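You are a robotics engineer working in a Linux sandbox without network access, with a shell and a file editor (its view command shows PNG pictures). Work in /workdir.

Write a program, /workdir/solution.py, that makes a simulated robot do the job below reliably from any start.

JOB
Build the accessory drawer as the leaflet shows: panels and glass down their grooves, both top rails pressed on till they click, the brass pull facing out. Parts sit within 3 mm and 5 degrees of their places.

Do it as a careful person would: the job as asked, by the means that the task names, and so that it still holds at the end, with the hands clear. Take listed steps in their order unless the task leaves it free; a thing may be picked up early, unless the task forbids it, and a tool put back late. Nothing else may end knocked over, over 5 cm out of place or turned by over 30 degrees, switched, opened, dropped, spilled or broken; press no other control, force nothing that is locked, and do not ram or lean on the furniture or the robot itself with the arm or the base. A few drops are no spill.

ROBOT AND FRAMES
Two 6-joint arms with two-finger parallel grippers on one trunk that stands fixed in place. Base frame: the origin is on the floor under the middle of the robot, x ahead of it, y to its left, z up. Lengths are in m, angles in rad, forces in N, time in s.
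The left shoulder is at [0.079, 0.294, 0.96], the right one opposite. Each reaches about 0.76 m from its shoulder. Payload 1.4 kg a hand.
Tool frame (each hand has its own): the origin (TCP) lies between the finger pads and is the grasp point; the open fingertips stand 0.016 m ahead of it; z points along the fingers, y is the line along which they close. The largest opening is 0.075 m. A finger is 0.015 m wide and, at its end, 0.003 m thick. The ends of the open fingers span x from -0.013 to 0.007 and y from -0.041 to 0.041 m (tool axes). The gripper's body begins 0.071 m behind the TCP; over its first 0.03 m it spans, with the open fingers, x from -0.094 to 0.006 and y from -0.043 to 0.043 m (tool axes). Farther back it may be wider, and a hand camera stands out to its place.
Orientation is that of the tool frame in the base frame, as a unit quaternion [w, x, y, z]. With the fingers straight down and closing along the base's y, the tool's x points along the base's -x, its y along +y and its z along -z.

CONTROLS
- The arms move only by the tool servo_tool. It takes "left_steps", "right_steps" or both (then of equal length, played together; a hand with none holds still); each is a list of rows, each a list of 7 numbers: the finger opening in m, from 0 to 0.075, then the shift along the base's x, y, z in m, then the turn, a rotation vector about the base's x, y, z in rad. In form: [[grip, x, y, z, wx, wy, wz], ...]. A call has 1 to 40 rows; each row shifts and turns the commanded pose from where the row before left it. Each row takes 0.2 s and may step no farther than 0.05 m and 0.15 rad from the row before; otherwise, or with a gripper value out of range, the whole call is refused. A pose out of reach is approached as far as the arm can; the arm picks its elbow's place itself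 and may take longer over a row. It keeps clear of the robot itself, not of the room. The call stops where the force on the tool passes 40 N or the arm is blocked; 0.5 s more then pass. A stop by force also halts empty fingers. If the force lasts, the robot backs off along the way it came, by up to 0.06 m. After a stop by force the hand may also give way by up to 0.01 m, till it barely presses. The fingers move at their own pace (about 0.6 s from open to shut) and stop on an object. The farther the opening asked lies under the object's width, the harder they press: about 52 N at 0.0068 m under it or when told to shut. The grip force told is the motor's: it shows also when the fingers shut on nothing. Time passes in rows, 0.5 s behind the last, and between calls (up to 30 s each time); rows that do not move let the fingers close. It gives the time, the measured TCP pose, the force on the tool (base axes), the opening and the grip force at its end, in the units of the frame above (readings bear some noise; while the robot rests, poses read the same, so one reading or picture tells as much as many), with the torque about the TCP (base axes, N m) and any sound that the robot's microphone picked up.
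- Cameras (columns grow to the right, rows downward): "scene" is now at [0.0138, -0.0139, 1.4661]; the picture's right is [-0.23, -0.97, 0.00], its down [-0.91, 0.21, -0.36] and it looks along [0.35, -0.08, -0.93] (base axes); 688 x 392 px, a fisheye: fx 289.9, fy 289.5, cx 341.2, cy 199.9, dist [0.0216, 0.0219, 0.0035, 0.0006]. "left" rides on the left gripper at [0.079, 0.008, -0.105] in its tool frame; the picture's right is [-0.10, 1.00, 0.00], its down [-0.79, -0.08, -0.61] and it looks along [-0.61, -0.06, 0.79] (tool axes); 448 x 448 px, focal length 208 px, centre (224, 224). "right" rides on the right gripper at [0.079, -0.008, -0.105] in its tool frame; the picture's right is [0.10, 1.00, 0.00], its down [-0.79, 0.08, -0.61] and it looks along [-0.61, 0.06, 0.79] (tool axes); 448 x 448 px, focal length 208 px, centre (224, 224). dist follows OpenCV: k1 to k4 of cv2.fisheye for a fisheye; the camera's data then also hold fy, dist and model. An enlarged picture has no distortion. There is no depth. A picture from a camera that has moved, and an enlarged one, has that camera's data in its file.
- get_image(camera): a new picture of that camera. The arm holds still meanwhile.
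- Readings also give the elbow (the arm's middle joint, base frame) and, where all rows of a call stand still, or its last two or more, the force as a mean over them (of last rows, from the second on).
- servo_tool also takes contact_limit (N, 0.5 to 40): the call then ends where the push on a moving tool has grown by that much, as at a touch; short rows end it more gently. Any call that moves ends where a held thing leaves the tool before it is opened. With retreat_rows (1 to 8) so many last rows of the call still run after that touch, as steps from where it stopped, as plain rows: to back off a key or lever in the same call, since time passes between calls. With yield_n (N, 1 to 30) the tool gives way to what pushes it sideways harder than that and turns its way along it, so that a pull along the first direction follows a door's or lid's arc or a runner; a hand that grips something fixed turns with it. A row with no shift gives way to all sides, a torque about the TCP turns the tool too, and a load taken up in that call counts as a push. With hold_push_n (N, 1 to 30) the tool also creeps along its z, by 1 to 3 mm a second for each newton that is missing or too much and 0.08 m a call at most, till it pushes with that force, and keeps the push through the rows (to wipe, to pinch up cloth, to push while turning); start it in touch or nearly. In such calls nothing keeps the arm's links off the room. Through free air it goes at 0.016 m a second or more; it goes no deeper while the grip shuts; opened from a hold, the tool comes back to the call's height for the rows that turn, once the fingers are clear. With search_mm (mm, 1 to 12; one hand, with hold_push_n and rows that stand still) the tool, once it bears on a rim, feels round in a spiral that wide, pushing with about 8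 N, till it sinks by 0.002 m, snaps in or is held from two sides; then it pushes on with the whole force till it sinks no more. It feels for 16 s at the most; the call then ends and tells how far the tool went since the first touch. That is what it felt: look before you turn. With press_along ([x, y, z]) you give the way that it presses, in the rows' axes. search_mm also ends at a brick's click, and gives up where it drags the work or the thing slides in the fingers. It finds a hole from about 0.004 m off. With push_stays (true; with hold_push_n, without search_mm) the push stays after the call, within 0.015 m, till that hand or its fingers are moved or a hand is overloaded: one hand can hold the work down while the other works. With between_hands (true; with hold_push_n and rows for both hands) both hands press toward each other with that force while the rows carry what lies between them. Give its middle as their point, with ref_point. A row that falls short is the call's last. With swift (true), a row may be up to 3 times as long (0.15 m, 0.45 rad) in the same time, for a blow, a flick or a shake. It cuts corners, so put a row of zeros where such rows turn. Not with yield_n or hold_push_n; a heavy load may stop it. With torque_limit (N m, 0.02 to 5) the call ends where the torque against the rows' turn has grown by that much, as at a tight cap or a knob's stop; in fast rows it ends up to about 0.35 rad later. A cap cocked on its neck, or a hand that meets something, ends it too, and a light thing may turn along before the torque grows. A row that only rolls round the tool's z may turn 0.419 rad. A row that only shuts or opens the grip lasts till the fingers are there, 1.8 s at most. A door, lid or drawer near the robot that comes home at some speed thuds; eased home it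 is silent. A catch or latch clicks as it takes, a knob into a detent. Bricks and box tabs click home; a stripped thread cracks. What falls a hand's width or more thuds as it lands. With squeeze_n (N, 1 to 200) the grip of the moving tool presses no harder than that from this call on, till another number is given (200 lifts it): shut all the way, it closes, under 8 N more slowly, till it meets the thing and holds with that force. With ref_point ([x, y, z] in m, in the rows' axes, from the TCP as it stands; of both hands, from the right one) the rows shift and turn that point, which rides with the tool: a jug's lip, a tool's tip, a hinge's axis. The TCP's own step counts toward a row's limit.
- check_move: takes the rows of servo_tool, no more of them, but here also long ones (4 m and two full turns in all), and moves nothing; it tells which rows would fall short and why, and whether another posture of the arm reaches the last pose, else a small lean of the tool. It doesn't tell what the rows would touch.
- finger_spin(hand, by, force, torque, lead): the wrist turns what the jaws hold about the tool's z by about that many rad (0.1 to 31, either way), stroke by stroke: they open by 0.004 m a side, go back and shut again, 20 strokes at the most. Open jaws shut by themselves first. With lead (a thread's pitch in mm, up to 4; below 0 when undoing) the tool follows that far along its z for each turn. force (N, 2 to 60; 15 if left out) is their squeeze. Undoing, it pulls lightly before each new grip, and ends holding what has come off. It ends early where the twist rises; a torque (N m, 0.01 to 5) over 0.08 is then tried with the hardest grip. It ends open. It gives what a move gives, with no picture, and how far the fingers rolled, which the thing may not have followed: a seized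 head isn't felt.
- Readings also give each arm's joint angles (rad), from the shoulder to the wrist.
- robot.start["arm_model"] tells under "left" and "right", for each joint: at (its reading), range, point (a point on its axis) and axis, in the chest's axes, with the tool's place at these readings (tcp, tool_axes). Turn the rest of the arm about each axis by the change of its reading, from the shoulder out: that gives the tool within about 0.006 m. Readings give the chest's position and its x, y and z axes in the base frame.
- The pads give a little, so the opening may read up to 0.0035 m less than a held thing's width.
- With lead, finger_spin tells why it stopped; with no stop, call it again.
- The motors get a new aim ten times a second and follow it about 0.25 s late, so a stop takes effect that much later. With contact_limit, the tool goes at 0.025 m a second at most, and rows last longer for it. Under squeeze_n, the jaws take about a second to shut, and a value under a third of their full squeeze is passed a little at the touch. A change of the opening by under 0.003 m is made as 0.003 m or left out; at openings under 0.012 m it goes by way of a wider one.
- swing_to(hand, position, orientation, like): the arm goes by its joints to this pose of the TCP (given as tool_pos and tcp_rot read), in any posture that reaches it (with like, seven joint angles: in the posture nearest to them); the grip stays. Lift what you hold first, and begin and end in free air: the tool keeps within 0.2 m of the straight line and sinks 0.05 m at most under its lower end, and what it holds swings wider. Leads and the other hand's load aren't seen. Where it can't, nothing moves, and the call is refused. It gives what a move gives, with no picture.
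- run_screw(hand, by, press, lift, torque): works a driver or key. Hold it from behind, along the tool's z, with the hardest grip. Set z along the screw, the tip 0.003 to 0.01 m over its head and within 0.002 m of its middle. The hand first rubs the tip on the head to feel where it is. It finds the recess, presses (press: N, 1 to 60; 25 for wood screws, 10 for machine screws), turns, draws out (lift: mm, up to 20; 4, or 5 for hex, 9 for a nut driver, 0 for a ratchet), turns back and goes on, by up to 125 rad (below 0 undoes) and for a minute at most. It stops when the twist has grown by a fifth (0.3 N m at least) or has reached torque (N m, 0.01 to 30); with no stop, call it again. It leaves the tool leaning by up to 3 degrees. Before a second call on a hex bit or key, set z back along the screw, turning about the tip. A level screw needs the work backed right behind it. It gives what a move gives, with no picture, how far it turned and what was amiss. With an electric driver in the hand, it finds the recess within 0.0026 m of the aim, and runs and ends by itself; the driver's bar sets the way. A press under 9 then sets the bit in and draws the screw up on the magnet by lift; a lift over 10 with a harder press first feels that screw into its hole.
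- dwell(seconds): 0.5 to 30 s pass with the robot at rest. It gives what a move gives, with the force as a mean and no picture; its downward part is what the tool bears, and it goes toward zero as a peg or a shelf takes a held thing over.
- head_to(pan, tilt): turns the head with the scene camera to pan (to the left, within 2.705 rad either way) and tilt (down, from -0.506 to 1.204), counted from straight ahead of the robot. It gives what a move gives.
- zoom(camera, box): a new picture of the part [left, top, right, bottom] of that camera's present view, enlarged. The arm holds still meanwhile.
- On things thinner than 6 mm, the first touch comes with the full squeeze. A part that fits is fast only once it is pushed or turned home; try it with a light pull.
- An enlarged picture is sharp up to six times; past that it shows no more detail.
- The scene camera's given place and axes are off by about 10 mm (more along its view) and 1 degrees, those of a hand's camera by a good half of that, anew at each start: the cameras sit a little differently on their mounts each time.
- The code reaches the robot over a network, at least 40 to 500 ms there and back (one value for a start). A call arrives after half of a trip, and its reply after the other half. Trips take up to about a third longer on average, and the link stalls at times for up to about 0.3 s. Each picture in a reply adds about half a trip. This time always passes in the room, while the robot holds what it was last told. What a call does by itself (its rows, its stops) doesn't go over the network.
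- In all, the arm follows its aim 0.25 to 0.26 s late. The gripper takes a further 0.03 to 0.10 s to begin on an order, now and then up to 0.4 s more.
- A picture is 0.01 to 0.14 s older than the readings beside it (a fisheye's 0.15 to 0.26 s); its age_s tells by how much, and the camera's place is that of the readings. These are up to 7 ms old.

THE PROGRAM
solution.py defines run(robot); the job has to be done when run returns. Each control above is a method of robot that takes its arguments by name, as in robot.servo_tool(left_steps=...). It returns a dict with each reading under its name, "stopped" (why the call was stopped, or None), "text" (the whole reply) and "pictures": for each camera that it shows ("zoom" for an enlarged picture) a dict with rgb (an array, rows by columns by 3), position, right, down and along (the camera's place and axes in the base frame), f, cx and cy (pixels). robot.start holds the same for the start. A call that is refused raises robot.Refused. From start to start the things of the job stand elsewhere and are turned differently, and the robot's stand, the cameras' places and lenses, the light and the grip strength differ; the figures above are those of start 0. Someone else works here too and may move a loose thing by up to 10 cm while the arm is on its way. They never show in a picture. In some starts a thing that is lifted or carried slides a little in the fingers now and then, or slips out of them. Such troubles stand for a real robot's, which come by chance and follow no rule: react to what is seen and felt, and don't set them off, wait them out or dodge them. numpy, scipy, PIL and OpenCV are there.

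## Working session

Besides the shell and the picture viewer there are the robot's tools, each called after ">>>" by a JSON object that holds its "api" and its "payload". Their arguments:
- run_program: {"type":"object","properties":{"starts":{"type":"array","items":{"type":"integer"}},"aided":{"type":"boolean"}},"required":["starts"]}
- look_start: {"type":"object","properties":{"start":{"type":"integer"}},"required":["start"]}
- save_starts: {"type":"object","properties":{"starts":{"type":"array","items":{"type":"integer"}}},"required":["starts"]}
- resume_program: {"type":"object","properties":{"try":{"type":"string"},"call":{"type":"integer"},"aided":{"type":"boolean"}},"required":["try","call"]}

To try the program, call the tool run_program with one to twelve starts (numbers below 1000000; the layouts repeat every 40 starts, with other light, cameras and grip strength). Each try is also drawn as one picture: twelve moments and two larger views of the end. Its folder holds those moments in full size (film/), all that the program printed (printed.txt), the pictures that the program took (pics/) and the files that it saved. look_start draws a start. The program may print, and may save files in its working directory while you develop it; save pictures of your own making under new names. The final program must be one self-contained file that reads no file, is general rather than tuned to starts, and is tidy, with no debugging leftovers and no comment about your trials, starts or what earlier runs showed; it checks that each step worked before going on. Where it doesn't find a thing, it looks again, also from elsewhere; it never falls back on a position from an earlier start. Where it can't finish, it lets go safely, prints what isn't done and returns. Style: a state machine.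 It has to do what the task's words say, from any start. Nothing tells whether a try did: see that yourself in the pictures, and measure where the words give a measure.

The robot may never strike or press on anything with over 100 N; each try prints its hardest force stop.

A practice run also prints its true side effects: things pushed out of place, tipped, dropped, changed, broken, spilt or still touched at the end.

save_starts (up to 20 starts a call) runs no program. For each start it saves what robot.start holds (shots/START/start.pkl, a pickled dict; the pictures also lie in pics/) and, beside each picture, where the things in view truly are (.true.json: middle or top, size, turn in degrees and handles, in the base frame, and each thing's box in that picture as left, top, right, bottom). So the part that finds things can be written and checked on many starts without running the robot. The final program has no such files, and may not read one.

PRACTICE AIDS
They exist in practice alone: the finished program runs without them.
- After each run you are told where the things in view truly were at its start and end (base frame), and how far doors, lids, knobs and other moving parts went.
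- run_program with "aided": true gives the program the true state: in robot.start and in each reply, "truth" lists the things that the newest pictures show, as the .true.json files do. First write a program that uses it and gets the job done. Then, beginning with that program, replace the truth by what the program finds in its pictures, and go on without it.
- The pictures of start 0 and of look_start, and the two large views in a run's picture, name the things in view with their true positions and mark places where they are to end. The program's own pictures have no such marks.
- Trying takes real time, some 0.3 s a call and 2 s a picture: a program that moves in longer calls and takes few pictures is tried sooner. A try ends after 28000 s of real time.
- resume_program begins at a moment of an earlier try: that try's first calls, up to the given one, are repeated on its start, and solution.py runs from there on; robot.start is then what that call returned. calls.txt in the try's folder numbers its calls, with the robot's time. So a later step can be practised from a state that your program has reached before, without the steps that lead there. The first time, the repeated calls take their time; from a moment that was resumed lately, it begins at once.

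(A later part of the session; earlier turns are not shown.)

```bash
cd /workdir && cat src/a_geom.py src/b_vision.py
```

```text
"""Builds the accessory drawer: back, sides, glass, top rails, brass pull.

Every part has an edge model that is fitted to the pictures of the head and hand
cameras. A part is carried to just above its place, steered in by sight from two
sides, lowered, and checked again after the hand has left it.
"""
from functools import cached_property
from itertools import product

import cv2
import numpy as np
from scipy.spatial.transform import Rotation

MM = 0.001
DEG = np.pi / 180
HANDS = ('left', 'right')
BOARD_TOP = 0.748


# ---------------------------------------------------------------- poses

def rot(vector):
    return cv2.Rodrigues(np.asarray(vector, float).reshape(3))[0]


def rot_x(angle):
    return rot([angle, 0, 0])


def rot_y(angle):
    return rot([0, angle, 0])


def rot_z(angle):
    return rot([0, 0, angle])


def rotvec(matrix):
    return Rotation.from_matrix(matrix).as_rotvec()


def pose(turn=np.eye(3), place=(0, 0, 0)):
    out = np.eye(4)
    out[:3, :3] = turn
    out[:3, 3] = place
    return out


def shift(x=0.0, y=0.0, z=0.0):
    return pose(place=(x, y, z))


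def spot(x, y, z, yaw=0):
    """A level pose, from millimetres and degrees."""
    return pose(rot_z(yaw * DEG), np.array([x, y, z]) * MM)


def raised(frames, height):
    return shift(z=height) @ frames


def flat_pose(x, y, yaw, z=BOARD_TOP):
    return pose(rot_z(yaw), (x, y, z))


def inv(frame):
    return np.linalg.inv(frame)


def from_twist(twist):
    return pose(rot(twist[:3]), twist[3:])


def to_twist(frame):
    return np.r_[rotvec(frame[:3, :3]), frame[:3, 3]]


def twist_map(frame):
    """Takes a small twist of the parent to the same twist in this frame's own axes."""
    lever = np.eye(6)
    lever[3:, :3] = np.cross(np.eye(3), frame[:3, 3]).T
    return np.kron(np.eye(2), frame[:3, :3].T) @ lever


def between(start, end, share):
    return start @ from_twist(share * to_twist(inv(start) @ end))


def apply(frame, points):
    return points @ np.swapaxes(frame[..., :3, :3], -1, -2) + frame[..., None, :3, 3]


def yaw_of(frame):
    return np.arctan2(frame[..., 1, 0], frame[..., 0, 0])


def near(one, other, degrees, millimetres):
    twist = to_twist(inv(one) @ other)
    return norm(twist[:3]) < degrees * DEG and norm(twist[3:]) < millimetres * MM


def norm(vectors):
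    return np.linalg.norm(vectors, axis=-1)


def spread(degrees, millimetres):
    """Covariance of a pose from its standard deviations about and along its axes."""
    deviations = np.r_[np.ones(3) * degrees * DEG, np.ones(3) * millimetres * MM]
    return np.diag(deviations ** 2 + 1e-14)


def tool_turn(yaw, lean):
    """Fingers down, leaning by `lean` toward the heading `yaw`."""
    return rot_z(yaw) @ rot_y(np.pi - lean)


# ---------------------------------------------------------------- shapes (in mm)

def rectangle(x0, x1, y0, y1, z):
    return [(x0, y0, z), (x1, y0, z), (x1, y1, z), (x0, y1, z)]


def block(x0, x1, y0, y1, z0, z1):
    return np.array(rectangle(x0, x1, y0, y1, z0) + rectangle(x0, x1, y0, y1, z1), float)


def chain(points):
    return list(zip(points[:-1], points[1:]))


def loop(points):
    return chain(list(points) + [points[0]])


def prism_lines(near, far):
    return loop(near) + loop(far) + list(zip(near, far))


def block_lines(corners):
    return prism_lines(corners[:4], corners[4:])


def points_along(lines, step):
    """Points on the lines, the lines' directions there, and a rank to thin them by."""
    lines = np.array(lines, float).reshape(-1, 2, 3)
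    way = lines[:, 1] - lines[:, 0]
    counts = np.ceil(norm(way) / step).astype(int)
    line = np.repeat(np.arange(len(lines)), counts)
    index = np.arange(len(line))
    share = (index - (np.cumsum(counts) - counts)[line] + 0.5) / counts[line]
    return ((lines[line, 0] + way[line] * share[:, None]) * MM,
            way[line] / norm(way[line])[:, None], index * 0.618034 % 1)


class Shape:
    """Convex blocks that hide and obstruct, and the edges that show in pictures."""
    FACES = np.array([(0, 1, 2), (4, 5, 6), (0, 1, 5), (1, 2, 6), (2, 3, 7), (3, 0, 4)])

    def __init__(self, blocks, lines=(), tint=None, clear=False, coarse=8):
        self.corners = np.array(blocks, float) * MM
        a, b, c = np.moveaxis(self.corners[:, self.FACES], 2, 0)
        normal = np.cross(b - a, c - a)
        outward = np.sign((normal * (a - self.corners.mean(1, keepdims=True))).sum(2))
        normal *= (outward / norm(normal))[..., None]
        self.planes = np.concatenate([normal, -(normal * a).sum(2, keepdims=True)], 2)
        self.points, self.tangents, self.rank = points_along(lines, 1)
        every = self.corners.reshape(-1, 3)
        ribs = points_along([line for b in blocks for line in block_lines(b)], coarse)[0]
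        self.hull = np.unique(np.vstack([ribs, every]).round(4), axis=0)
        self.half = every.max(0)
        self.box = block(*np.c_[every.min(0), every.max(0)].ravel())
        self.tint = tint
        self.clear = clear


GREEN = np.array([-60.0, 60.0, 0.0])
AMBER = np.array([15.0, 0.0, -15.0])
DARK = np.array([-15.0, -15.0, -15.0])
FLOOR_TOP, POST_TOP, PIN_TOP, PANEL_HALF, RACK_TOP = 16, 88, 97, 35.6, 13.6
HOLES = (-104, 104)


def post_parts(groove):
    """Blocks and lines of a corner post, measured inward from the drawer's corner."""
    side, lead, mouth = 4.4, 1.5, POST_TOP - 5
    blocks = [block(9, 13, 4, 8, POST_TOP, PIN_TOP)]
    for extra, top in ((0, mouth), (lead, POST_TOP)):
        a, b = side + extra, groove + extra
        blocks += [block(0, 16.4 - extra, 0, 16.4 - extra, 1, top), block(0, 22, 0, 11 - b, 1, top),
                   block(0, 11 - a, 0, 22, 1, top), block(11 + a, 22, 11 + b, 22, 1, top)]
    a, b, core = side + lead, groove + lead, 16.4 - lead
    outline = [(0, 0), (22, 0), (22, 11 - b), (core, 11 - b), (core, core), (11 - a, core), (11 - a, 22), (0, 22)]
    lines = loop([(x, y, POST_TOP) for x, y in outline]) + loop(rectangle(11 + a, 22, 11 + b, 22, POST_TOP))
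    lines += [((x, y, FLOOR_TOP), (x, y, POST_TOP)) for x in (0, 22) for y in (0, 22)]
    for s in (-1, 1):
        lines += [((22, 11 + s * groove, FLOOR_TOP), (22, 11 + s * groove, mouth)),
                  ((11 + s * side, 22, FLOOR_TOP), (11 + s * side, 22, mouth))]
    return np.array(blocks), np.array(lines, float)


def drawer_shape():
    blocks = [block(-149.8, 149.8, -109.8, 109.8, 0, FLOOR_TOP - 0.2)]
    lines = loop(blocks[0][4:]) + loop(rectangle(-149.8, 149.8, -109.8, 109.8, 0.7))
    lines += loop(rectangle(-126, 126, -86, 86, FLOOR_TOP + 0.4))
    for sy, groove in ((1, 4.4), (-1, 2.3)):
        for sx in (1, -1):
            for whole, piece in zip((blocks, lines), post_parts(groove)):
                whole += list(piece * [-sx, -sy, 1] + [150 * sx, 110 * sy, 0])
    return Shape(blocks, lines)


def board_shape():
    fittings = [block(-278, -222, -138, -134, 0, 16)]
    for x, half, places in ((215, 2, (-90, 90)), (280, 4, (-90, 90)), (-215, 4, (-30, 90)), (-280, 4, (-30, 90))):
        fittings += [block(x + s * (half + 0.8), x + s * (half + 6.6), y - 7.8, y + 7.8, 0, RACK_TOP)
                     for y in places for s in (-1, 1)]
    fittings += [block(x - 19.8, x + 19.8, y - 6.8, y + 6.8, 0, 8) for x in (-355, 355) for y in (-60, 60)]
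    lines = loop(rectangle(-437.5, 437.5, -167.5, 167.5, 0.2)) + [line for b in fittings for line in block_lines(b)]
    return Shape([block(-440, 440, -170, 170, -8, 0)] + fittings, lines, coarse=50)


def room_shape():
    """The table, and the robot's trunk and neck, in the base frame."""
    return Shape([block(140, 1200, -1200, 1200, 600, 740), block(-200, 150, -405, 405, 600, 900),
                  block(-100, 70, -80, 80, 900, 1400)], coarse=500)


def backdrop_shape():
    """The clothes and the leaflet behind the board."""
    return Shape([block(-500, 500, 195, 600, -8, 87), block(190, 700, 225, 600, -8, 260)], coarse=500)


def panel_shape(half):
    body = block(-half, half, -4, 4, -PANEL_HALF, PANEL_HALF)
    lines = [line for y in (-4, 4) for s in (-1, 1) for line in (
        ((2 - half, y, s * PANEL_HALF), (half - 2, y, s * PANEL_HALF)),
        ((s * half, y, 2 - PANEL_HALF), (s * half, y, PANEL_HALF - 2)))]
    return Shape([body], lines)


def glass_shape():
    top, notch = PANEL_HALF, PANEL_HALF - 6
    outline = [(-133, -top), (133, -top), (133, top), (27.5, top),
               (24.5, notch), (-24.5, notch), (-27.5, top), (-133, top)]
    blocks = [block(-133, 133, -2, 2, -top, notch)] + [block(27.5 * s, 133 * s, -2, 2, 0, top) for s in (-1, 1)]
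    return Shape(blocks, prism_lines(*([(x, y, z) for x, z in outline] for y in (-2, 2))), GREEN, clear=True)


def rail_shape():
    body = block(-109.9, 109.9, -10.9, 10.9, -5.9, 5.9)
    lines = block_lines(body)
    lines += [line for line in lines if line[0][0] == line[1][0]]
    for x in HOLES:
        for z in (-6, 6):
            lines += loop([(x + 3.3 * np.cos(a), 3.3 * np.sin(a), z) for a in np.arange(24) * np.pi / 12]) * 6
    return Shape([body], lines, AMBER)


def pull_shape():
    outline = [(-12.5, -4.7), (-12.5, 9), (12.5, 9), (12.5, -9), (10.9, -9), (9.2, -6.6), (9.2, 5.4),
               (4.6, 5.4), (4.6, -6.6), (2.9, -9), (1.2, -9), (1.2, 5.4), (-9.5, 5.4), (-9.5, -4.7)]
    near, far = ([(x, y, z) for y, z in outline] for x in (-24, 24))
    blocks = [block(-24, 24, y0, y1, z, 9) for y0, y1, z in (
        (-12.5, 12.5, 5.4), (-12.5, -9.5, -4.7), (1.2, 4.6, -6.6), (9.2, 12.5, -6.6), (1.2, 2.9, -9), (10.9, 12.5, -9))]
    return Shape(blocks, loop(near) + loop(far) + list(zip(near[:4], far[:4])), AMBER)


def finger_shape(side):
    levels = [(15.8, -5, 2.6), (4, -16, 4.7), (-11.3, -25.8, 7.45), (-41, -45, 19.8), (-55, -100, 25), (-70, -100, 25)]
    cuts = [rectangle(back, 6, 0, side * thick, z) for z, back, thick in levels]
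    outline = [(6, side * thick, z) for z, _, thick in levels[3::-1]] + [(6, 0, 15.8)]
    outline += [(back, 0, z) for z, back, _ in levels[:4]]
    return Shape([np.array(a + b, float) for a, b in chain(cuts)], chain(outline), DARK, coarse=12)


def palm_shape():
    return Shape([block(-100, 7, -50, 50, -94, -65), block(-72, -16, -28, 28, -195, -94),
                  block(-16, 82, -14, 14, -128, -117)], coarse=20)


class Body:
    """A frame whose pose is estimated, perhaps riding on another and with a shape."""

    def __init__(self, shape=None, parent=None, frame=np.eye(4)):
        self.shape = shape
        self.parent = parent
        self.expect(frame, spread(0, 0))

    def expect(self, frame, cov):
        """Set what is believed of the pose before the next pictures are fitted."""
        self.local = self.prior = frame
        self.cov = self.prior_cov = cov

    def loosen(self, cov):
        self.expect(self.local, self.cov + cov)

    def attach(self, parent):
        frame = self.world if parent is None else inv(parent.world) @ self.world
        self.parent = parent
        self.expect(frame, self.cov)

    def rides_on(self, other):
        return self is other or (self.parent is not None and self.parent.rides_on(other))

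    @property
    def world(self):
        return self.local if self.parent is None else self.parent.world @ self.local

    @property
    def box(self):
        return apply(self.world, self.shape.box)

    @property
    def blocks(self):
        return apply(self.world, self.shape.corners)

    @property
    def hull(self):
        return apply(self.world, self.shape.hull)

    @property
    def planes(self):
        return self.shape.planes @ inv(self.world)


def clearance(points, bodies, margins=0.0, enough=0.05):
    """Least distance, beyond their margins, of each set of points (..., n, 3) from the bodies."""
    flat = points.reshape(-1, 3).astype(np.float32)
    least = np.full(len(flat), enough, np.float32)
    for body in bodies:
        box = body.box
        close = np.flatnonzero(((flat > box.min(0) - enough) & (flat < box.max(0) + enough)).all(1))
        if len(close):
            spots = flat[close].T
            found = least[close]
            for planes in body.planes.astype(np.float32):
                found = np.minimum(found, (planes[:, :3] @ spots + planes[:, 3:]).max(0))
            least[close] = found
    return (least.reshape(points.shape[:-1]) - margins).min(-1)


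# ---------------------------------------------------------------- fitting edge models

def to_pixels(lens, points):
    """Pixel centres of points given in a camera's frame."""
    x, y, z = np.moveaxis(points, -1, 0)
    if lens.get('model') == 'fisheye':
        radius = np.hypot(x, y) + 1e-12
        angle = np.arctan2(radius, z)
        scale = angle * np.polyval([*lens['dist'][::-1], 1], angle ** 2) / radius
    else:
        scale = 1 / np.maximum(z, 1e-3)
    return np.stack([lens['cx'] - 0.5 + lens['f'] * x * scale,
                     lens['cy'] - 0.5 + lens.get('fy', lens['f']) * y * scale], -1)


def told_pose(picture):
    u, _, v = np.linalg.svd(np.c_[picture['right'], picture['down'], picture['along']])
    return pose(u @ v, picture['position'])


def sample(image, pixels):
    pixels = pixels.astype(np.float32)
    return cv2.remap(image, pixels[..., 0], pixels[..., 1], cv2.INTER_LINEAR, borderMode=cv2.BORDER_REPLICATE)


def ray_hits(eye, points, planes, reach=1.0, shrink=0.3 * MM):
    """Whether the rays from the eye through the points enter a block before `reach`."""
    hit = np.zeros(len(points), bool)
    rays = (points - eye).T.astype(np.float32)
    for faces in planes:
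        rate = faces[:, :3].astype(np.float32) @ rays + np.float32(1e-12)
        at = -(faces[:, :3] @ eye + faces[:, 3] + shrink).astype(np.float32)[:, None] / rate
        enter = np.where(rate < 0, at, 0).max(0)
        hit |= enter < np.minimum(np.where(rate > 0, at, reach).min(0), reach)
    return hit


class View:
    """One picture and the camera that took it."""

    def __init__(self, picture, camera):
        self.lens = picture
        self.camera = camera
        self.image = cv2.GaussianBlur(np.asarray(picture['rgb'], np.float32), (0, 0), 0.8)
        self.size = np.array(self.image.shape[1::-1])
        self.slopes = [cv2.Scharr(self.image, -1, dx, 1 - dx) / 32 for dx in (1, 0)]
        lit = self.image[::3, ::3].max(2) < 250
        self.grain = 0.5 + 2 * np.median(np.r_[norm(self.slopes[0][::3, ::3])[lit], 0.5])

    def project(self, points):
        local = apply(inv(self.camera.world), points)
        return to_pixels(self.lens, local), local[..., 2]

    def frames(self, pixels, depth):
        return (depth > 0.03) & (pixels > 3).all(-1) & (pixels < self.size - 4).all(-1)

    def blocks_in_sight(self, bodies):
        found = [np.zeros((0, 6, 4))]
        for body in bodies:
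            pixels, depth = self.project(body.blocks)
            outside = (pixels < 0).all(1).any(1) | (pixels > self.size).all(1).any(1) | (depth < 0).all(1)
            found.append(body.planes[~outside])
        return np.concatenate(found)

    def shows(self, points, bodies):
< truncated lines 407-447 >
...y."""
        gx, gy = self.slopes
        doubled = (gx * gx - gy * gy + 2j * gx * gy).sum(2)
        way = 20 * np.sqrt(doubled)
        edges = cv2.Canny(way.real.astype(np.int16), way.imag.astype(np.int16), 25 * self.grain, 50 * self.grain, L2gradient=True) > 0
        facing = np.angle(cv2.blur(doubled.real, (3, 3)) + 1j * cv2.blur(doubled.imag, (3, 3)))
        maps = []
        for k in range(8):
            mask = edges & (np.cos(facing - np.float32(k * np.pi / 4)) > 0.8)
            labels = cv2.distanceTransformWithLabels(np.uint8(~mask), cv2.DIST_L2, 5, labelType=cv2.DIST_LABEL_PIXEL)[1]
            labels[[0, -1]] = labels[:, [0, -1]] = 0
            maps.append(np.complex64(np.r_[1e4, np.argwhere(mask) @ [1j, 1]])[labels])
        return np.array(maps)

    def to_edge(self, spots, facing):
        """The way from each spot to the nearest edge that faces as given; pixels are complex numbers here."""
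        x, y = (np.clip(part + 0.5, 0, size - 1).astype(int) for part, size in zip((spots.real, spots.imag), self.size))
        return self.nearest_edges[facing, y, x] - spots

    def covers(self, body, pixels):
        lens, frame = self.lens, self.camera.world
        rays = np.c_[(pixels + 0.5 - [lens['cx'], lens['cy']]) / lens['f'], np.ones(len(pixels))]
        return ray_hits(frame[:3, 3], apply(frame, rays), body.planes, 5.0, 0.0)


class Fit:
    """Moves uncertain poses until the edges of the bodies lie on those in the views.

    A guess is a change of all unknown poses, counted in their standard deviations.
    """
    TRUST = 0.15

    def __init__(self, views, bodies, unknowns, scenery):
        self.views, self.bodies, self.unknowns, self.scenery = views, bodies, unknowns, scenery
        self.roots = [np.linalg.cholesky(u.prior_cov) for u in unknowns]
        self.size = 6 * len(unknowns)
        self.random = np.random.default_rng(0)
        self.labels = np.zeros((0, 2), int)
        self.matched = np.zeros(0)

    @property
    def moved(self):
        return np.concatenate([np.linalg.solve(root, to_twist(inv(u.prior) @ u.local))
                               for u, root in zip(self.unknowns, self.roots)])

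    def move(self, guess):
        for unknown, root, own in zip(self.unknowns, self.roots, guess.reshape(-1, 6)):
            unknown.local = unknown.prior @ from_twist(root @ own)

    def support(self, bodies=None, views=None):
        """Share of the edge points that found an edge."""
        chosen = (np.isin(self.labels[:, 0], [self.views.index(view) for view in views or self.views])
                  & np.isin(self.labels[:, 1], [self.bodies.index(body) for body in bodies or self.bodies]))
        return self.matched[chosen].sum() / (chosen.sum() + 3)

    def merit(self):
        return self.support() - 0.001 * (self.moved ** 2).sum()

    def refine(self, *widths):
        for width in (*widths, 0.0, 0.0):
            self.improve(width)
        return self

    def search(self, enough=0.9):
        """Settle on the nearest good fit; if it leaves much unexplained, try farther ones."""
        merit, best = self.refine(1.0, 0.25).merit(), self.moved
        if merit > enough:
            return self
        self.move(np.zeros(self.size))
        for width in (1.0, 0.5, 0.5):
            before = merit
            for guess in self.leaps(width):
                self.move(guess)
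                if self.refine(0.25, 0.08).merit() > merit:
                    merit, best = self.merit(), self.moved
            self.move(best)
            if merit > enough or (width < 1 and merit < before + 0.02):
                break
        return self.refine()

    def slope(self, view, body, points, directions):
        """How far the points go along these directions in the picture for each part of a guess."""
        frame = view.camera.world
        local = apply(inv(frame), points)
        zoom = view.lens['f'] / local[:, 2]
        rate = np.c_[directions, -(directions * local[:, :2]).sum(1) / local[:, 2]] * zoom[:, None] @ frame[:3, :3].T
        columns = []
        for unknown, root in zip(self.unknowns, self.roots):
            sign = body.rides_on(unknown) * 1.0 - view.camera.rides_on(unknown)
            pull = rate @ unknown.world[:3, :3]
            columns.append(sign * np.c_[np.cross(apply(inv(unknown.world), points), pull), pull] @ root)
        return np.hstack(columns), np.hypot(0.7, 0.2 * MM * zoom)

    def gather(self, step, most, columns_of):
        """For all edge points: their slope across the edge, their slack, and the given columns."""
        found = {}
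        for (v, view), (b, body) in product(enumerate(self.views), enumerate(self.bodies)):
            points, pixels, normals = view.edge_points(body, self.scenery, step, most)
            if len(points):
                slope, slack = self.slope(view, body, points, normals)
                found[v, b] = (slope, slack, *columns_of(view, body, points, pixels, normals, norm(slope), slack))
        self.labels = np.repeat(list(found), [len(rows[0]) for rows in found.values()], 0).reshape(-1, 2)
        self.matched = np.zeros(len(self.labels))
        return [np.concatenate(column).astype(np.float32) for column in zip(*found.values())]

    def scatter(self, count):
        return self.random.normal(size=(count, self.size)) * self.random.uniform(0.4, 1.5, (count, 1))

    def pulled(self, guesses, slope, grip, miss):
        """The guesses after one step toward edges that hold each point with `grip` and lie `miss` away."""
        exact = slope.astype(float)
        products = (exact[:, :, None] * exact[:, None]).reshape(len(slope), -1)
        stiffness = self.TRUST * (grip @ products).reshape(-1, self.size, self.size) + np.eye(self.size)
        force = self.TRUST * (grip * miss) @ exact - guesses
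        return guesses + np.linalg.solve(stiffness, force[..., None])[..., 0], stiffness

    def best_of(self, guesses, scores, count):
        return guesses[np.argsort((guesses ** 2).sum(1) - 4 * self.TRUST * scores)[:count]]

    def improve(self, width):
        """Look for edges across the model's edges, `width` standard deviations wide, and move onto them."""
        def columns_of(view, body, points, pixels, normals, sway, slack):
            return view.edges_near(body, pixels, normals, np.minimum(3 * width * sway + 4 * slack, 150), 6 if width else 2)

        columns = self.gather(*((7, 150) if width else (4, 400)), columns_of)
        if not columns:
            return
        slope, slack, offset, weight = columns
        offset, weight = offset.T[:, None].copy(), weight.T[:, None].copy()
        start = self.moved

        def closeness(guesses, blur, rows=slice(None)):
            scale = np.hypot(slack[rows], np.float32(blur * width) * norm(slope[rows]))
            miss = offset[..., rows] - (guesses - start).astype(np.float32) @ slope[rows].T
            return 1 / (1 + (miss / scale) ** 2), miss, scale

        def scores(guesses, blur, stride=1):
            rows = slice(None, None, stride)
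            return (weight[..., rows] * closeness(guesses, blur, rows)[0]).max(0).sum(1) * stride

        guesses = start[None]
        if width:
            tries = start + width * self.scatter(3000)
            guesses = np.vstack([guesses, self.best_of(tries, scores(tries, 0.15, len(slope) // 200 + 1), 60)])
        for blur, count in ((0.2, 61), (0.15, 61), (0.1, 40), (0.07, 24), (0.05, 16), (0.03, 12), (0.02, 8), (0.01, 1)):
            close, miss, scale = closeness(guesses, blur)
            grip = weight * (close / scale) ** 2 + 1e-12
            guesses, stiffness = self.pulled(guesses, slope, grip.sum(0), (grip * miss).sum(0) / grip.sum(0))
            guesses = self.best_of(guesses, scores(guesses, blur), count)
        self.matched = ((abs(closeness(guesses, 0)[1]) < 1.6 * slack) & (weight > 0.15)).any(0)[0]
        self.move(guesses[0])
        cov = inv(stiffness[0])
        for k, (unknown, root) in enumerate(zip(self.unknowns, self.roots)):
            unknown.cov = root @ cov[6 * k:6 * k + 6, 6 * k:6 * k + 6] @ root.T

    def leaps(self, width):
        """A few unlike guesses, from all that the doubts allow, that bring the model near edges of its own direction."""
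        def columns_of(view, body, points, pixels, normals, sway, slack):
            ways = [self.slope(view, body, points, np.tile(axis, (len(points), 1)))[0] for axis in np.eye(2)]
            return pixels, normals, np.stack(ways, 1)

        start = self.moved
        columns = self.gather(9, 110 // len(self.views), columns_of)
        if not columns:
            return []
        slope, slack, pixels, normals, ways = columns
        facing = np.round(np.arctan2(normals[:, 1], normals[:, 0]) * 8 / np.pi).astype(int) % 8
        shares = [self.labels[:, 0] == v for v in range(len(self.views))]
        pixels, normals = pixels @ np.complex64([1, 1j]), normals @ np.complex64([1, -1j])
        ways = ways.reshape(-1, self.size).T

        def closeness(guesses, blur):
            spots = pixels + ((guesses - start).astype(np.float32) @ ways).view(np.complex64)
            gaps = np.hstack([view.to_edge(spots[:, own], facing[own]) for view, own in zip(self.views, shares)])
            scale = np.hypot(1.5 * slack, np.float32(blur * width) * norm(slope))
            return 1 / (1 + (gaps.real ** 2 + gaps.imag ** 2) / scale ** 2), gaps, scale

        def best(guesses, blur, count):
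            scores = np.concatenate([closeness(some, blur)[0].sum(1) for some in np.array_split(guesses, 8)])
            return self.best_of(guesses, 4 * scores, count)

        def unlike(guesses, count):
            shifts, kept = guesses @ (slope / slack[:, None]).T, []
            while len(guesses) and len(kept) < count:
                kept.append(guesses[0])
                far = ((shifts - shifts[0]) ** 2).mean(1) > 9
                guesses, shifts = guesses[far], shifts[far]
            return np.array(kept)

        leaders, tries = start[None], start + width * self.scatter(6000)
        for _ in range(3):
            guesses = best(tries, 0.15, 200)
            for blur in (0.3, 0.2, 0.2, 0.15, 0.1, 0.1, 0.05):
                close, gaps, scale = closeness(guesses, blur)
                guesses = self.pulled(guesses, slope, 4 * (close / scale) ** 2, (gaps * normals).real)[0]
            leaders = unlike(best(np.vstack([leaders, guesses]), 0.0, None), 10)
            tries = np.repeat(leaders, 200, 0) + 0.5 * width * self.scatter(200 * len(leaders))
        return leaders[:3]


class Plan:
    """Pictures laid onto a level plane, to search a whole area for an outline."""

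    def __init__(self, views, height, area, cell):
        self.xs, self.ys = (np.arange(low, high, cell) for low, high in area)
        self.cell, self.height = cell, height
        grid = np.stack(np.meshgrid(self.xs, self.ys, [height], indexing='ij'), -1)[:, :, 0]
        self.colour = np.zeros(grid.shape, np.float32)
        self.slopes = np.zeros((2, *grid.shape), np.float32)
        inside = np.full(grid.shape[:2], 3.0)
        for view in views:
            pixels, depth = view.project(grid)
            blur = max(0.3, 0.4 * cell * view.lens['f'] / np.median(depth))
            colour = sample(cv2.GaussianBlur(view.image, (0, 0), blur), pixels)
            border = np.minimum(pixels, view.size - pixels).min(2)
            better = (border > inside) & (depth > 0)
            inside[better], self.colour[better] = border[better], colour[better]
            for axis in (0, 1):
                self.slopes[axis][better] = cv2.Scharr(np.log(colour + 20), -1, axis, 1 - axis)[better] / 32

    def blank(self, eye, blocks):
        """Wipe out what the eye sees of these blocks."""
        mask = np.zeros(self.colour.shape[:2], np.uint8)
        for corners in blocks:
            shadow = eye + (corners - eye) * (self.height - eye[2]) / (corners[:, 2:] - eye[2])
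            cells = (shadow[:, 1::-1] - [self.ys[0], self.xs[0]]) / self.cell
            cv2.fillConvexPoly(mask, cv2.convexHull(np.round(cells).astype(np.int32)), 1)
        self.slopes[:, cv2.dilate(mask, np.ones((3, 3), np.uint8)) > 0] = 0

    def edge_maps(self, tint):
        """For sixteen outward directions, how much each cell looks like such a border."""
        maps = []
        for angle in np.arange(16) * np.pi / 8:
            across = self.slopes[0] * np.cos(angle) + self.slopes[1] * np.sin(angle)
            lengthwise = norm(self.slopes[1] * np.cos(angle) - self.slopes[0] * np.sin(angle))
            edge = norm(across) ** 2 / (norm(across) ** 2 + 0.07 ** 2 + 6 * lengthwise ** 2)
            edge *= 0.75 - 0.25 * np.tanh(across @ tint)
            maps.append(cv2.GaussianBlur(edge.astype(np.float32), (0, 0), 0.7))
        return maps

    def hole_map(self):
        """How much each cell looks like a small dark spot, or lies near one."""
        light = np.log(self.colour[..., 0] + 20)
        ring = np.round(5 * MM / self.cell * np.array([rot_z(a)[:2, 0] for a in np.arange(8) * np.pi / 4]))
        depth = np.min([np.roll(light, step, (0, 1)) for step in ring.astype(int)], 0) - light
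        depth *= self.slopes.any((0, 3))
        return cv2.GaussianBlur(cv2.dilate(np.clip(3 * depth, 0, 1), np.ones((3, 3))), (0, 0), 1)

    def find(self, half, tint, yaws, count, holes=()):
        """Best places (x, y, yaw) of a rectangle whose sides show, and end at its corners."""
        probes = [(np.array([x, 0, 0]), None, 5) for x in holes]
        for side, (depth, span) in enumerate([half, half[::-1]] * 2):
            turn, weight = rot_z(side * np.pi / 2), np.sqrt(span)
            inner = np.linspace(-0.85, 0.85, int(1.5 * weight) + 1) * span
            probes += [(turn @ [depth, at, 0], 4 * side, weight / len(inner)) for at in inner]
            probes += [(turn @ [depth, s * (span + beyond), 0], 4 * side, -weight / 10)
                       for s in (-1, 1) for beyond in (10, 20)]
        pad = int((np.hypot(*half) + 30) * MM / self.cell)
        maps = [np.pad(m, pad) for m in self.edge_maps(tint) + [self.hole_map()]]
        rows, columns = self.colour.shape[:2]
        best, best_yaw = np.zeros((2, rows, columns), np.float32)
        for yaw in yaws:
            score, turn = np.zeros((rows, columns), np.float32), rot_z(yaw) * MM / self.cell
            for point, facing, weight in probes:
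                i, j = np.round((turn @ point)[:2]).astype(int) + pad
                layer = maps[-1 if facing is None else (facing + round(yaw * 8 / np.pi)) % 16]
                score += np.float32(weight) * layer[i:i + rows, j:j + columns]
            best_yaw[score > best] = yaw
            best = np.maximum(best, score)
        places = []
        for _ in range(count):
            i, j = np.unravel_index(best.argmax(), best.shape)
            places.append((self.xs[i], self.ys[j], best_yaw[i, j]))
            cv2.circle(best, (int(j), int(i)), int(0.02 / self.cell), 0, -1)
        return places
```

```bash
cd /workdir && sed -n 60,112p src/b_vision.py && cat src/c_arm.py src/e_move.py
```

```text
            pixels, depth = self.project(body.blocks)
            outside = (pixels < 0).all(1).any(1) | (pixels > self.size).all(1).any(1) | (depth < 0).all(1)
            found.append(body.planes[~outside])
        return np.concatenate(found)

    def shows(self, points, bodies):
        """Which of the points are in the picture and not hidden by the bodies."""
        seen = self.frames(*self.project(points))
        seen[seen] = ~ray_hits(self.camera.world[:3, 3], points[seen], self.blocks_in_sight(bodies))
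        return seen

    def edge_points(self, body, scenery, step, most):
        """Visible points on a body's edges: place, pixel, normal in the picture."""
        frame = body.world
        points = apply(frame, body.shape.points)
        pixels, depth = self.project(points)
        along = self.project(points + body.shape.tangents @ frame[:3, :3].T * MM)[0] - pixels
        density = np.minimum(norm(along) / step, 1) * self.frames(pixels, depth)
        keep = body.shape.rank < density * min(1, 2 * most / (density.sum() + 1))
        keep[keep] = self.shows(points[keep], [b for b in scenery if b is not body and not b.shape.clear] + [body])
        along = along[keep] / norm(along[keep])[:, None]
        return points[keep], pixels[keep], along[:, ::-1] * [-1, 1]

    def edges_near(self, body, pixels, normals, reach, count):
        """Offsets along each normal at which the picture has an edge, and how well each suits."""
        steps = np.arange(-np.ceil(reach.max()) - 3, np.ceil(reach.max()) + 4)
        tangents = normals[:, ::-1] * [1, -1]
        line = pixels[:, None] + normals[:, None] * steps[:, None]
        gx, gy = (sum(sample(slope, line + k * tangents[:, None]) for k in (-2, 0, 2)) / 3 for slope in self.slopes)
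        nx, ny = normals.T.astype(np.float32)[..., None, None]
        across, lengthwise = norm(gx * nx + gy * ny), norm(gx * ny - gy * nx)[:, 3:-3]
        before, peak, after = across[:, 2:-4], across[:, 3:-3], across[:, 4:-2]
        weight = peak ** 2 / (peak ** 2 + self.grain ** 2 + 6 * lengthwise ** 2)
        weight *= (peak >= before) & (peak > after) & (weight > 0.3) & (abs(steps[3:-3]) <= reach[:, None])
        if body.shape.tint is not None:
            colour = sample(self.image, line)
            tint = colour @ body.shape.tint / (colour.sum(2) + 30)
            inward = self.covers(body, pixels + 3 * normals) * 1.0 - self.covers(body, pixels - 3 * normals)
            suits = 0.65 + 0.55 * np.tanh((tint[:, 6:] - tint[:, :-6]) * inward[:, None])
            weight = weight * np.maximum(suits, 0.1 if body.shape.clear else 0.55)
        offset = steps[3:-3] + 0.5 * (before - after) / np.minimum(before - 2 * peak + after, -1e-3)
        best = np.argsort(-weight, 1)[:, :count]
        return np.take_along_axis(offset, best, 1), np.take_along_axis(weight, best, 1)

    @cached_property
    def nearest_edges(self):
        """For eight directions and for every pixel, the nearest edge pixel that faces that way."""
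        gx, gy = self.slopes
        doubled = (gx * gx - gy * gy + 2j * gx * gy).sum(2)
        way = 20 * np.sqrt(doubled)
        edges = cv2.Canny(way.real.astype(np.int16), way.imag.astype(np.int16), 25 * self.grain, 50 * self.grain, L2gradient=True) > 0
        facing = np.angle(cv2.blur(doubled.real, (3, 3)) + 1j * cv2.blur(doubled.imag, (3, 3)))
        maps = []
# ---------------------------------------------------------------- arms

class Arm:
    """Kinematics of one arm, and how its true pose differs from its readings."""
    JOINTS = [0, 1, 3, 4, 5, 6]
    DRIFT = spread(0.7, 2.0)

    def __init__(self, name, start):
        self.name = name
        self.side = 1 if name == 'left' else -1
        self.measure_links(start['arm_model'][name], np.array(start['chest position']))
        self.hand = Body(palm_shape())
        self.fingers = [Body(finger_shape(s), self.hand) for s in (1, -1)]
        self.lens = start['pictures'][name]
        self.camera = Body(Shape([block(-12, 12, -12, 12, -26, -2)], coarse=12), self.hand)
        self.camera.expect(inv(self.told(start)) @ told_pose(self.lens), spread(0.5, [4, 4, 8]))
        sizes = zip(self.lengths / MM, (45, 38, 40), (45, 38, 90))
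        self.links = [Body(Shape([block(-back, half, -half, half, -30, length + 35)], coarse=40))
                      for length, half, back in sizes]
        self.bodies = [self.hand, self.camera] + self.fingers + self.links
        self.error = np.zeros(24)
        self.error_cov = np.diag(np.r_[(np.array([0.5, 0.6, 0.6, 1.5, 1.5, 2.0]) * DEG) ** 2,
                                       np.diag(spread([0.2, 0.2, 0.8], [7, 7, 1.5])), np.diag(spread(1.5, 3)), np.diag(self.DRIFT)])
        self.angles = self.solve(self.told(start))
        self.load = None
        self.grip = 0.075
        self.update(start)
        self.aim = self.tool

    def measure_links(self, model, chest):
        points, axes = np.array(model['point']) + chest, np.array(model['axis'])
        tool = pose(np.array(model['tool_axes']).T, model['tcp'] + chest)
        wrist = points[6] + axes[6] * ((points[5] - points[6]) @ axes[6])
        self.base = np.r_[points[0, :2], points[1, 2]]
        self.shoulder = norm(points[1, :2] - points[0, :2])
        self.lengths = norm(np.diff([points[1], points[3], points[4], wrist], axis=0))
        self.wrist = apply(inv(tool), wrist[None])[0]
        angles = self.solve(tool)
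        signs = np.sign((axes[self.JOINTS] * self.jacobian(angles)[:3].T).sum(1))
        room = (np.array(model['range']) - np.array(model['at'])[:, None])[self.JOINTS]
        self.limits = np.sort(angles[:, None] + signs[:, None] * room, 1)
        self.limits[2, 0] = 0.3

    def told(self, reading):
        w, x, y, z = reading[self.name + '_tcp_rot']
        return pose(Rotation.from_quat([x, y, z, w]).as_matrix(), reading[self.name + '_tool_pos'])

    def solve(self, tools):
        """Joint angles that give these tool poses."""
        turn = tools[..., :3, :3]
        x, y, z = np.moveaxis(tools[..., :3, 3] + turn @ self.wrist - self.base, -1, 0)
        heading = np.arctan2(y, x)
        c, s = np.cos(heading), np.sin(heading)
        across = c[..., None] * turn[..., 1, :] - s[..., None] * turn[..., 0, :]
        pitch = np.arctan2(c * turn[..., 0, 2] + s * turn[..., 1, 2], turn[..., 2, 2]) % (2 * np.pi)
        upper, fore, last = self.lengths
        out, up = np.hypot(x, y) - self.shoulder - last * np.sin(pitch), z - last * np.cos(pitch)
        elbow = np.arccos(np.clip((out ** 2 + up ** 2 - upper ** 2 - fore ** 2) / (2 * upper * fore), -1, 1))
        shoulder = np.arctan2(out, up) - np.arctan2(fore * np.sin(elbow), upper + fore * np.cos(elbow))
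        return np.stack([heading, shoulder, elbow, pitch - shoulder - elbow,
                         -np.arcsin(np.clip(across[..., 2], -1, 1)), np.arctan2(across[..., 0], across[..., 1])], -1)

    def joint_frames(self, angles):
        """Frames of the six joints and of the tool."""
        steps = [pose(rot_z(angles[0]), self.base), pose(rot_y(angles[1]), (self.shoulder, 0, 0)),
                 pose(rot_y(angles[2]), (0, 0, self.lengths[0])), pose(rot_y(angles[3]), (0, 0, self.lengths[1])),
                 pose(rot_x(angles[4]), (0, 0, self.lengths[2])), pose(rot_z(angles[5])), shift(*-self.wrist)]
        frames = steps[:1]
        for step in steps[1:]:
            frames.append(frames[-1] @ step)
        return np.array(frames)

    def jacobian(self, angles):
        """Turn and shift of the tool, in base axes, for each joint."""
        frames = self.joint_frames(angles)
        axes = frames[range(6), :3, [2, 1, 1, 1, 0, 2]]
        return np.vstack([axes.T, np.cross(axes, frames[6, :3, 3] - frames[:6, :3, 3]).T])

    def room(self, angles):
        """How far the joints are from their ends."""
        return np.minimum(angles - self.limits[:, 0], self.limits[:, 1] - angles).min(-1)

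    def strain(self, tools):
        """A cost that grows as these tool poses near the end of the arm's reach."""
        room = self.room(self.solve(tools))
        return np.where(room > 0.06, (np.maximum(0.4 - room, 0) / 0.12) ** 2, np.inf)

    def within_reach(self, tool):
        """Joint angles for the reading that brings the hand truly nearest to this pose."""
        return np.clip(self.solve(self.reading_for(tool)), self.limits[:, 0] + 0.01, self.limits[:, 1] - 0.01)

    def tool_at(self, angles):
        return self.joint_frames(angles)[-1]

    def error_map(self, tool):
        """How joint, base, tool and passing errors displace the tool, in its own axes."""
        return np.hstack([twist_map(pose(tool[:3, :3])) @ self.jacobian(self.solve(tool)),
                          twist_map(shift(-0.4, 0, -BOARD_TOP) @ tool), np.eye(6), np.eye(6)])

    def correction(self, tool):
        return from_twist(self.error_map(tool) @ self.error)

    def reading_for(self, tool):
        """The reading at which the hand truly is at this pose."""
        return tool @ inv(self.correction(tool @ inv(self.correction(tool))))

    def update(self, reading):
        self.tool = self.told(reading)
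        self.opening = reading[self.name + '_opening']
        self.force = np.array(reading.get(self.name + '_mean force', reading[self.name + '_contact_force']))
        before, self.angles = self.angles, self.solve(self.tool)
        kept = np.r_[np.ones(18), np.full(6, np.exp(-norm(self.angles - before) / 0.5))]
        self.error = self.error * kept
        self.error_cov = self.error_cov * np.outer(kept, kept)
        self.error_cov[18:, 18:] += self.DRIFT * (1.001 - kept[-1] ** 2)
        for finger, s in zip(self.fingers, (1, -1)):
            finger.local = shift(y=s * self.opening / 2)
        for link, frame in zip(self.links, self.joint_frames(self.angles)[1:]):
            link.local = frame
        self.predict()

    def predict(self):
        effect = self.error_map(self.tool)
        self.hand.expect(self.tool @ self.correction(self.tool), effect @ self.error_cov @ effect.T)

    def loosen(self, cov):
        self.error_cov[18:, 18:] += cov
        self.predict()

    def learn(self):
        """Take the hand's fitted pose into the error model."""
        hand, effect = self.hand, self.error_map(self.tool)
        self.error_cov[18:, 18:] += hand.prior_cov - effect @ self.error_cov @ effect.T
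        gain = self.error_cov @ effect.T @ inv(hand.prior_cov)
        self.error = self.error + gain @ (to_twist(inv(self.tool) @ hand.local) - to_twist(inv(self.tool) @ hand.prior))
        self.error_cov = self.error_cov + gain @ (hand.cov - hand.prior_cov) @ gain.T
        self.error_cov = (self.error_cov + self.error_cov.T) / 2
        self.loosen(0.02 * self.DRIFT)

    def hull(self, opening):
        """Points on the gripper, in the tool's frame."""
        return np.vstack([f.shape.hull + [0, s * opening / 2, 0] for f, s in zip(self.fingers, (1, -1))]
                         + [self.hand.shape.hull, apply(self.camera.local, self.camera.shape.hull)])

    def posed(self, angles):
        """The arm's bodies as they would stand at these joint angles."""
        frames = self.joint_frames(angles)
        hand = Body(self.hand.shape, None, frames[-1])
        return ([hand] + [Body(body.shape, hand, body.local) for body in [self.camera] + self.fingers]
                + [Body(link.shape, None, frame) for link, frame in zip(self.links, frames[1:])])

    @property
    def rest_angles(self):
        return np.array([1.25 * self.side, -0.35, 1.85, 1.2, 0.0, 0.0])

    @property
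    def parked(self):
        return norm(self.angles - self.rest_angles) < 0.2


def rows_through(frames, grip, speed):
    """Servo rows that lead through the poses, starting and ending gently."""
    frames = np.array(frames)
    turns = Rotation.from_matrix(frames[:, :3, :3])
    steps = np.maximum(norm(np.diff(frames[:, :3, 3], axis=0)), (turns[1:] * turns[:-1].inv()).magnitude() / 3)
    marks = np.r_[0, np.cumsum(steps + 1e-9)]
    count = int(marks[-1] / (0.2 * speed)) + (4 if marks[-1] > 0.1 * speed else 2)
    pace = np.minimum(np.minimum(np.arange(count) + 1, count - np.arange(count)), 3)
    rows, last = [], frames[0]
    for at in np.interp(np.cumsum(pace) / pace.sum() * marks[-1], marks, np.arange(len(marks))):
        k = min(int(at), len(frames) - 2)
        frame = between(frames[k], frames[k + 1], at - k)
        rows.append([float(v) for v in (grip, *(frame - last)[:3, 3], *rotvec(frame[:3, :3] @ last[:3, :3].T))])
        last = frame
    return rows


# ---------------------------------------------------------------- moving

class Trouble(Exception):
    """A step did not go as expected."""


class Mover:
    """Moves one arm at a time, to poses that are meant truly and not as read."""

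    def __init__(self, world):
        self.world = world

    def send(self, arm, rows, **options):
        for first in range(0, len(rows), 40):
            batch = rows[first:first + 40]
            reply = self.world.robot.servo_tool(**{arm.name + '_steps': batch}, **options)
            self.world.update(reply)
            for row in batch:
                arm.aim = pose(rot(row[4:]) @ arm.aim[:3, :3], arm.aim[:3, 3] + row[1:4])
            if reply['stopped']:
                arm.aim = arm.tool
                raise Trouble('the %s arm was stopped: %s' % (arm.name, reply['stopped']))

    def stand(self, arm, count, **options):
        self.send(arm, [[float(arm.grip), 0, 0, 0, 0, 0, 0]] * count, **options)

    def set_grip(self, arm, opening):
        arm.grip = min(opening, 0.075)
        self.stand(arm, 2)

    def straight(self, arm, tool, speed=0.06):
        self.send(arm, rows_through([arm.tool, arm.tool_at(arm.within_reach(tool))], arm.grip, speed))

    def rise(self, arm, height, speed=0.06):
        self.straight(arm, raised(arm.hand.world, height), speed)

    def lift_clear(self, arm):
        """Raise the load straight out of whatever stands around it."""
        heights = np.arange(0.035, 0.12, 0.02)
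        free = clearance(arm.load.hull + heights[:, None, None] * [0, 0, 1], self.world.obstacles(arm.hand))
        self.rise(arm, heights[np.minimum(free, 0.008).argmax()])

    def let_go(self, arm, opening):
        """Open the fingers and draw them up."""
        self.relax(arm)
        if arm.load:
            arm.load.attach(None)
        arm.load = None
        self.set_grip(arm, opening)
        above = raised(arm.hand.world, 0.055)
        self.straight(arm, above)
        if not near(above, arm.hand.world, 10, 12):
            self.straight(arm, above)
        arm.aim = arm.tool

    def relax(self, arm):
        """Take back what the soft arm was told beyond what it touches."""
        if not near(arm.aim, arm.tool, 1, 2):
            self.send(arm, rows_through([arm.aim, arm.tool], arm.grip, 0.06))

    def press(self, arm, force):
        """Push straight down with this force, and ease off again."""
        self.stand(arm, 8, hold_push_n=force, press_along=[0, 0, -1])
        self.stand(arm, 12, hold_push_n=1, press_along=[0, 0, -1])
        arm.aim = arm.tool

    def sweep(self, arm, stops):
        """Readings along a path that is straight in the joints between these stops."""
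        return [arm.tool_at(a + (b - a) * share) for a, b in chain(stops)
                for share in np.linspace(0, 1, int(abs(b - a).max() / 0.04) + 2)]

    def lifted(self, arm, angles, height):
        """Joint angles with the tool at least at this height, drawn in if it would be out of reach."""
        tool = arm.tool_at(angles)
        if tool[2, 3] >= height:
            return angles
        tool[2, 3] = height
        return np.clip(arm.solve(tool), arm.limits[:, 0] + 0.05, arm.limits[:, 1] - 0.05)

    def travel_to(self, arm, angles):
        """Go to these joint angles over whatever lies between."""
        points = arm.hull(max(arm.opening, arm.grip))
        if arm.load:
            points = np.vstack([points, apply(arm.load.local, arm.load.shape.hull)])
        obstacles = self.world.obstacles(arm.hand) + self.world.other(arm).bodies
        best = (-np.inf, None)
        for height in BOARD_TOP + np.array([0, 0.08, 0.12, 0.15, 0.18, 0.21, 0.24, 0.28, 0.32]):
            path = self.sweep(arm, [arm.angles, self.lifted(arm, arm.angles, height),
                                    self.lifted(arm, angles, height), angles])
            truly = np.array([tool @ arm.correction(tool) for tool in path])
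            spots = apply(truly, points)
            free = clearance(spots, obstacles)
            wanted = np.min([free[end] + 0.2 * norm((spots - spots[end])[..., :2]).max(1) for end in (0, -1)], 0)
            spare = (free - np.minimum(wanted - 0.004, 0.025)).min()
            if spare > best[0]:
                best = spare, path
            if spare >= 0:
                break
        self.send(arm, rows_through([arm.tool] + best[1][1:], arm.grip, 0.15 if arm.load else 0.2))
        arm.aim = arm.tool

    def travel(self, arm, tool):
        self.travel_to(arm, arm.within_reach(tool))

    def park(self, arm):
        if not arm.parked:
            self.travel_to(arm, arm.rest_angles)
```

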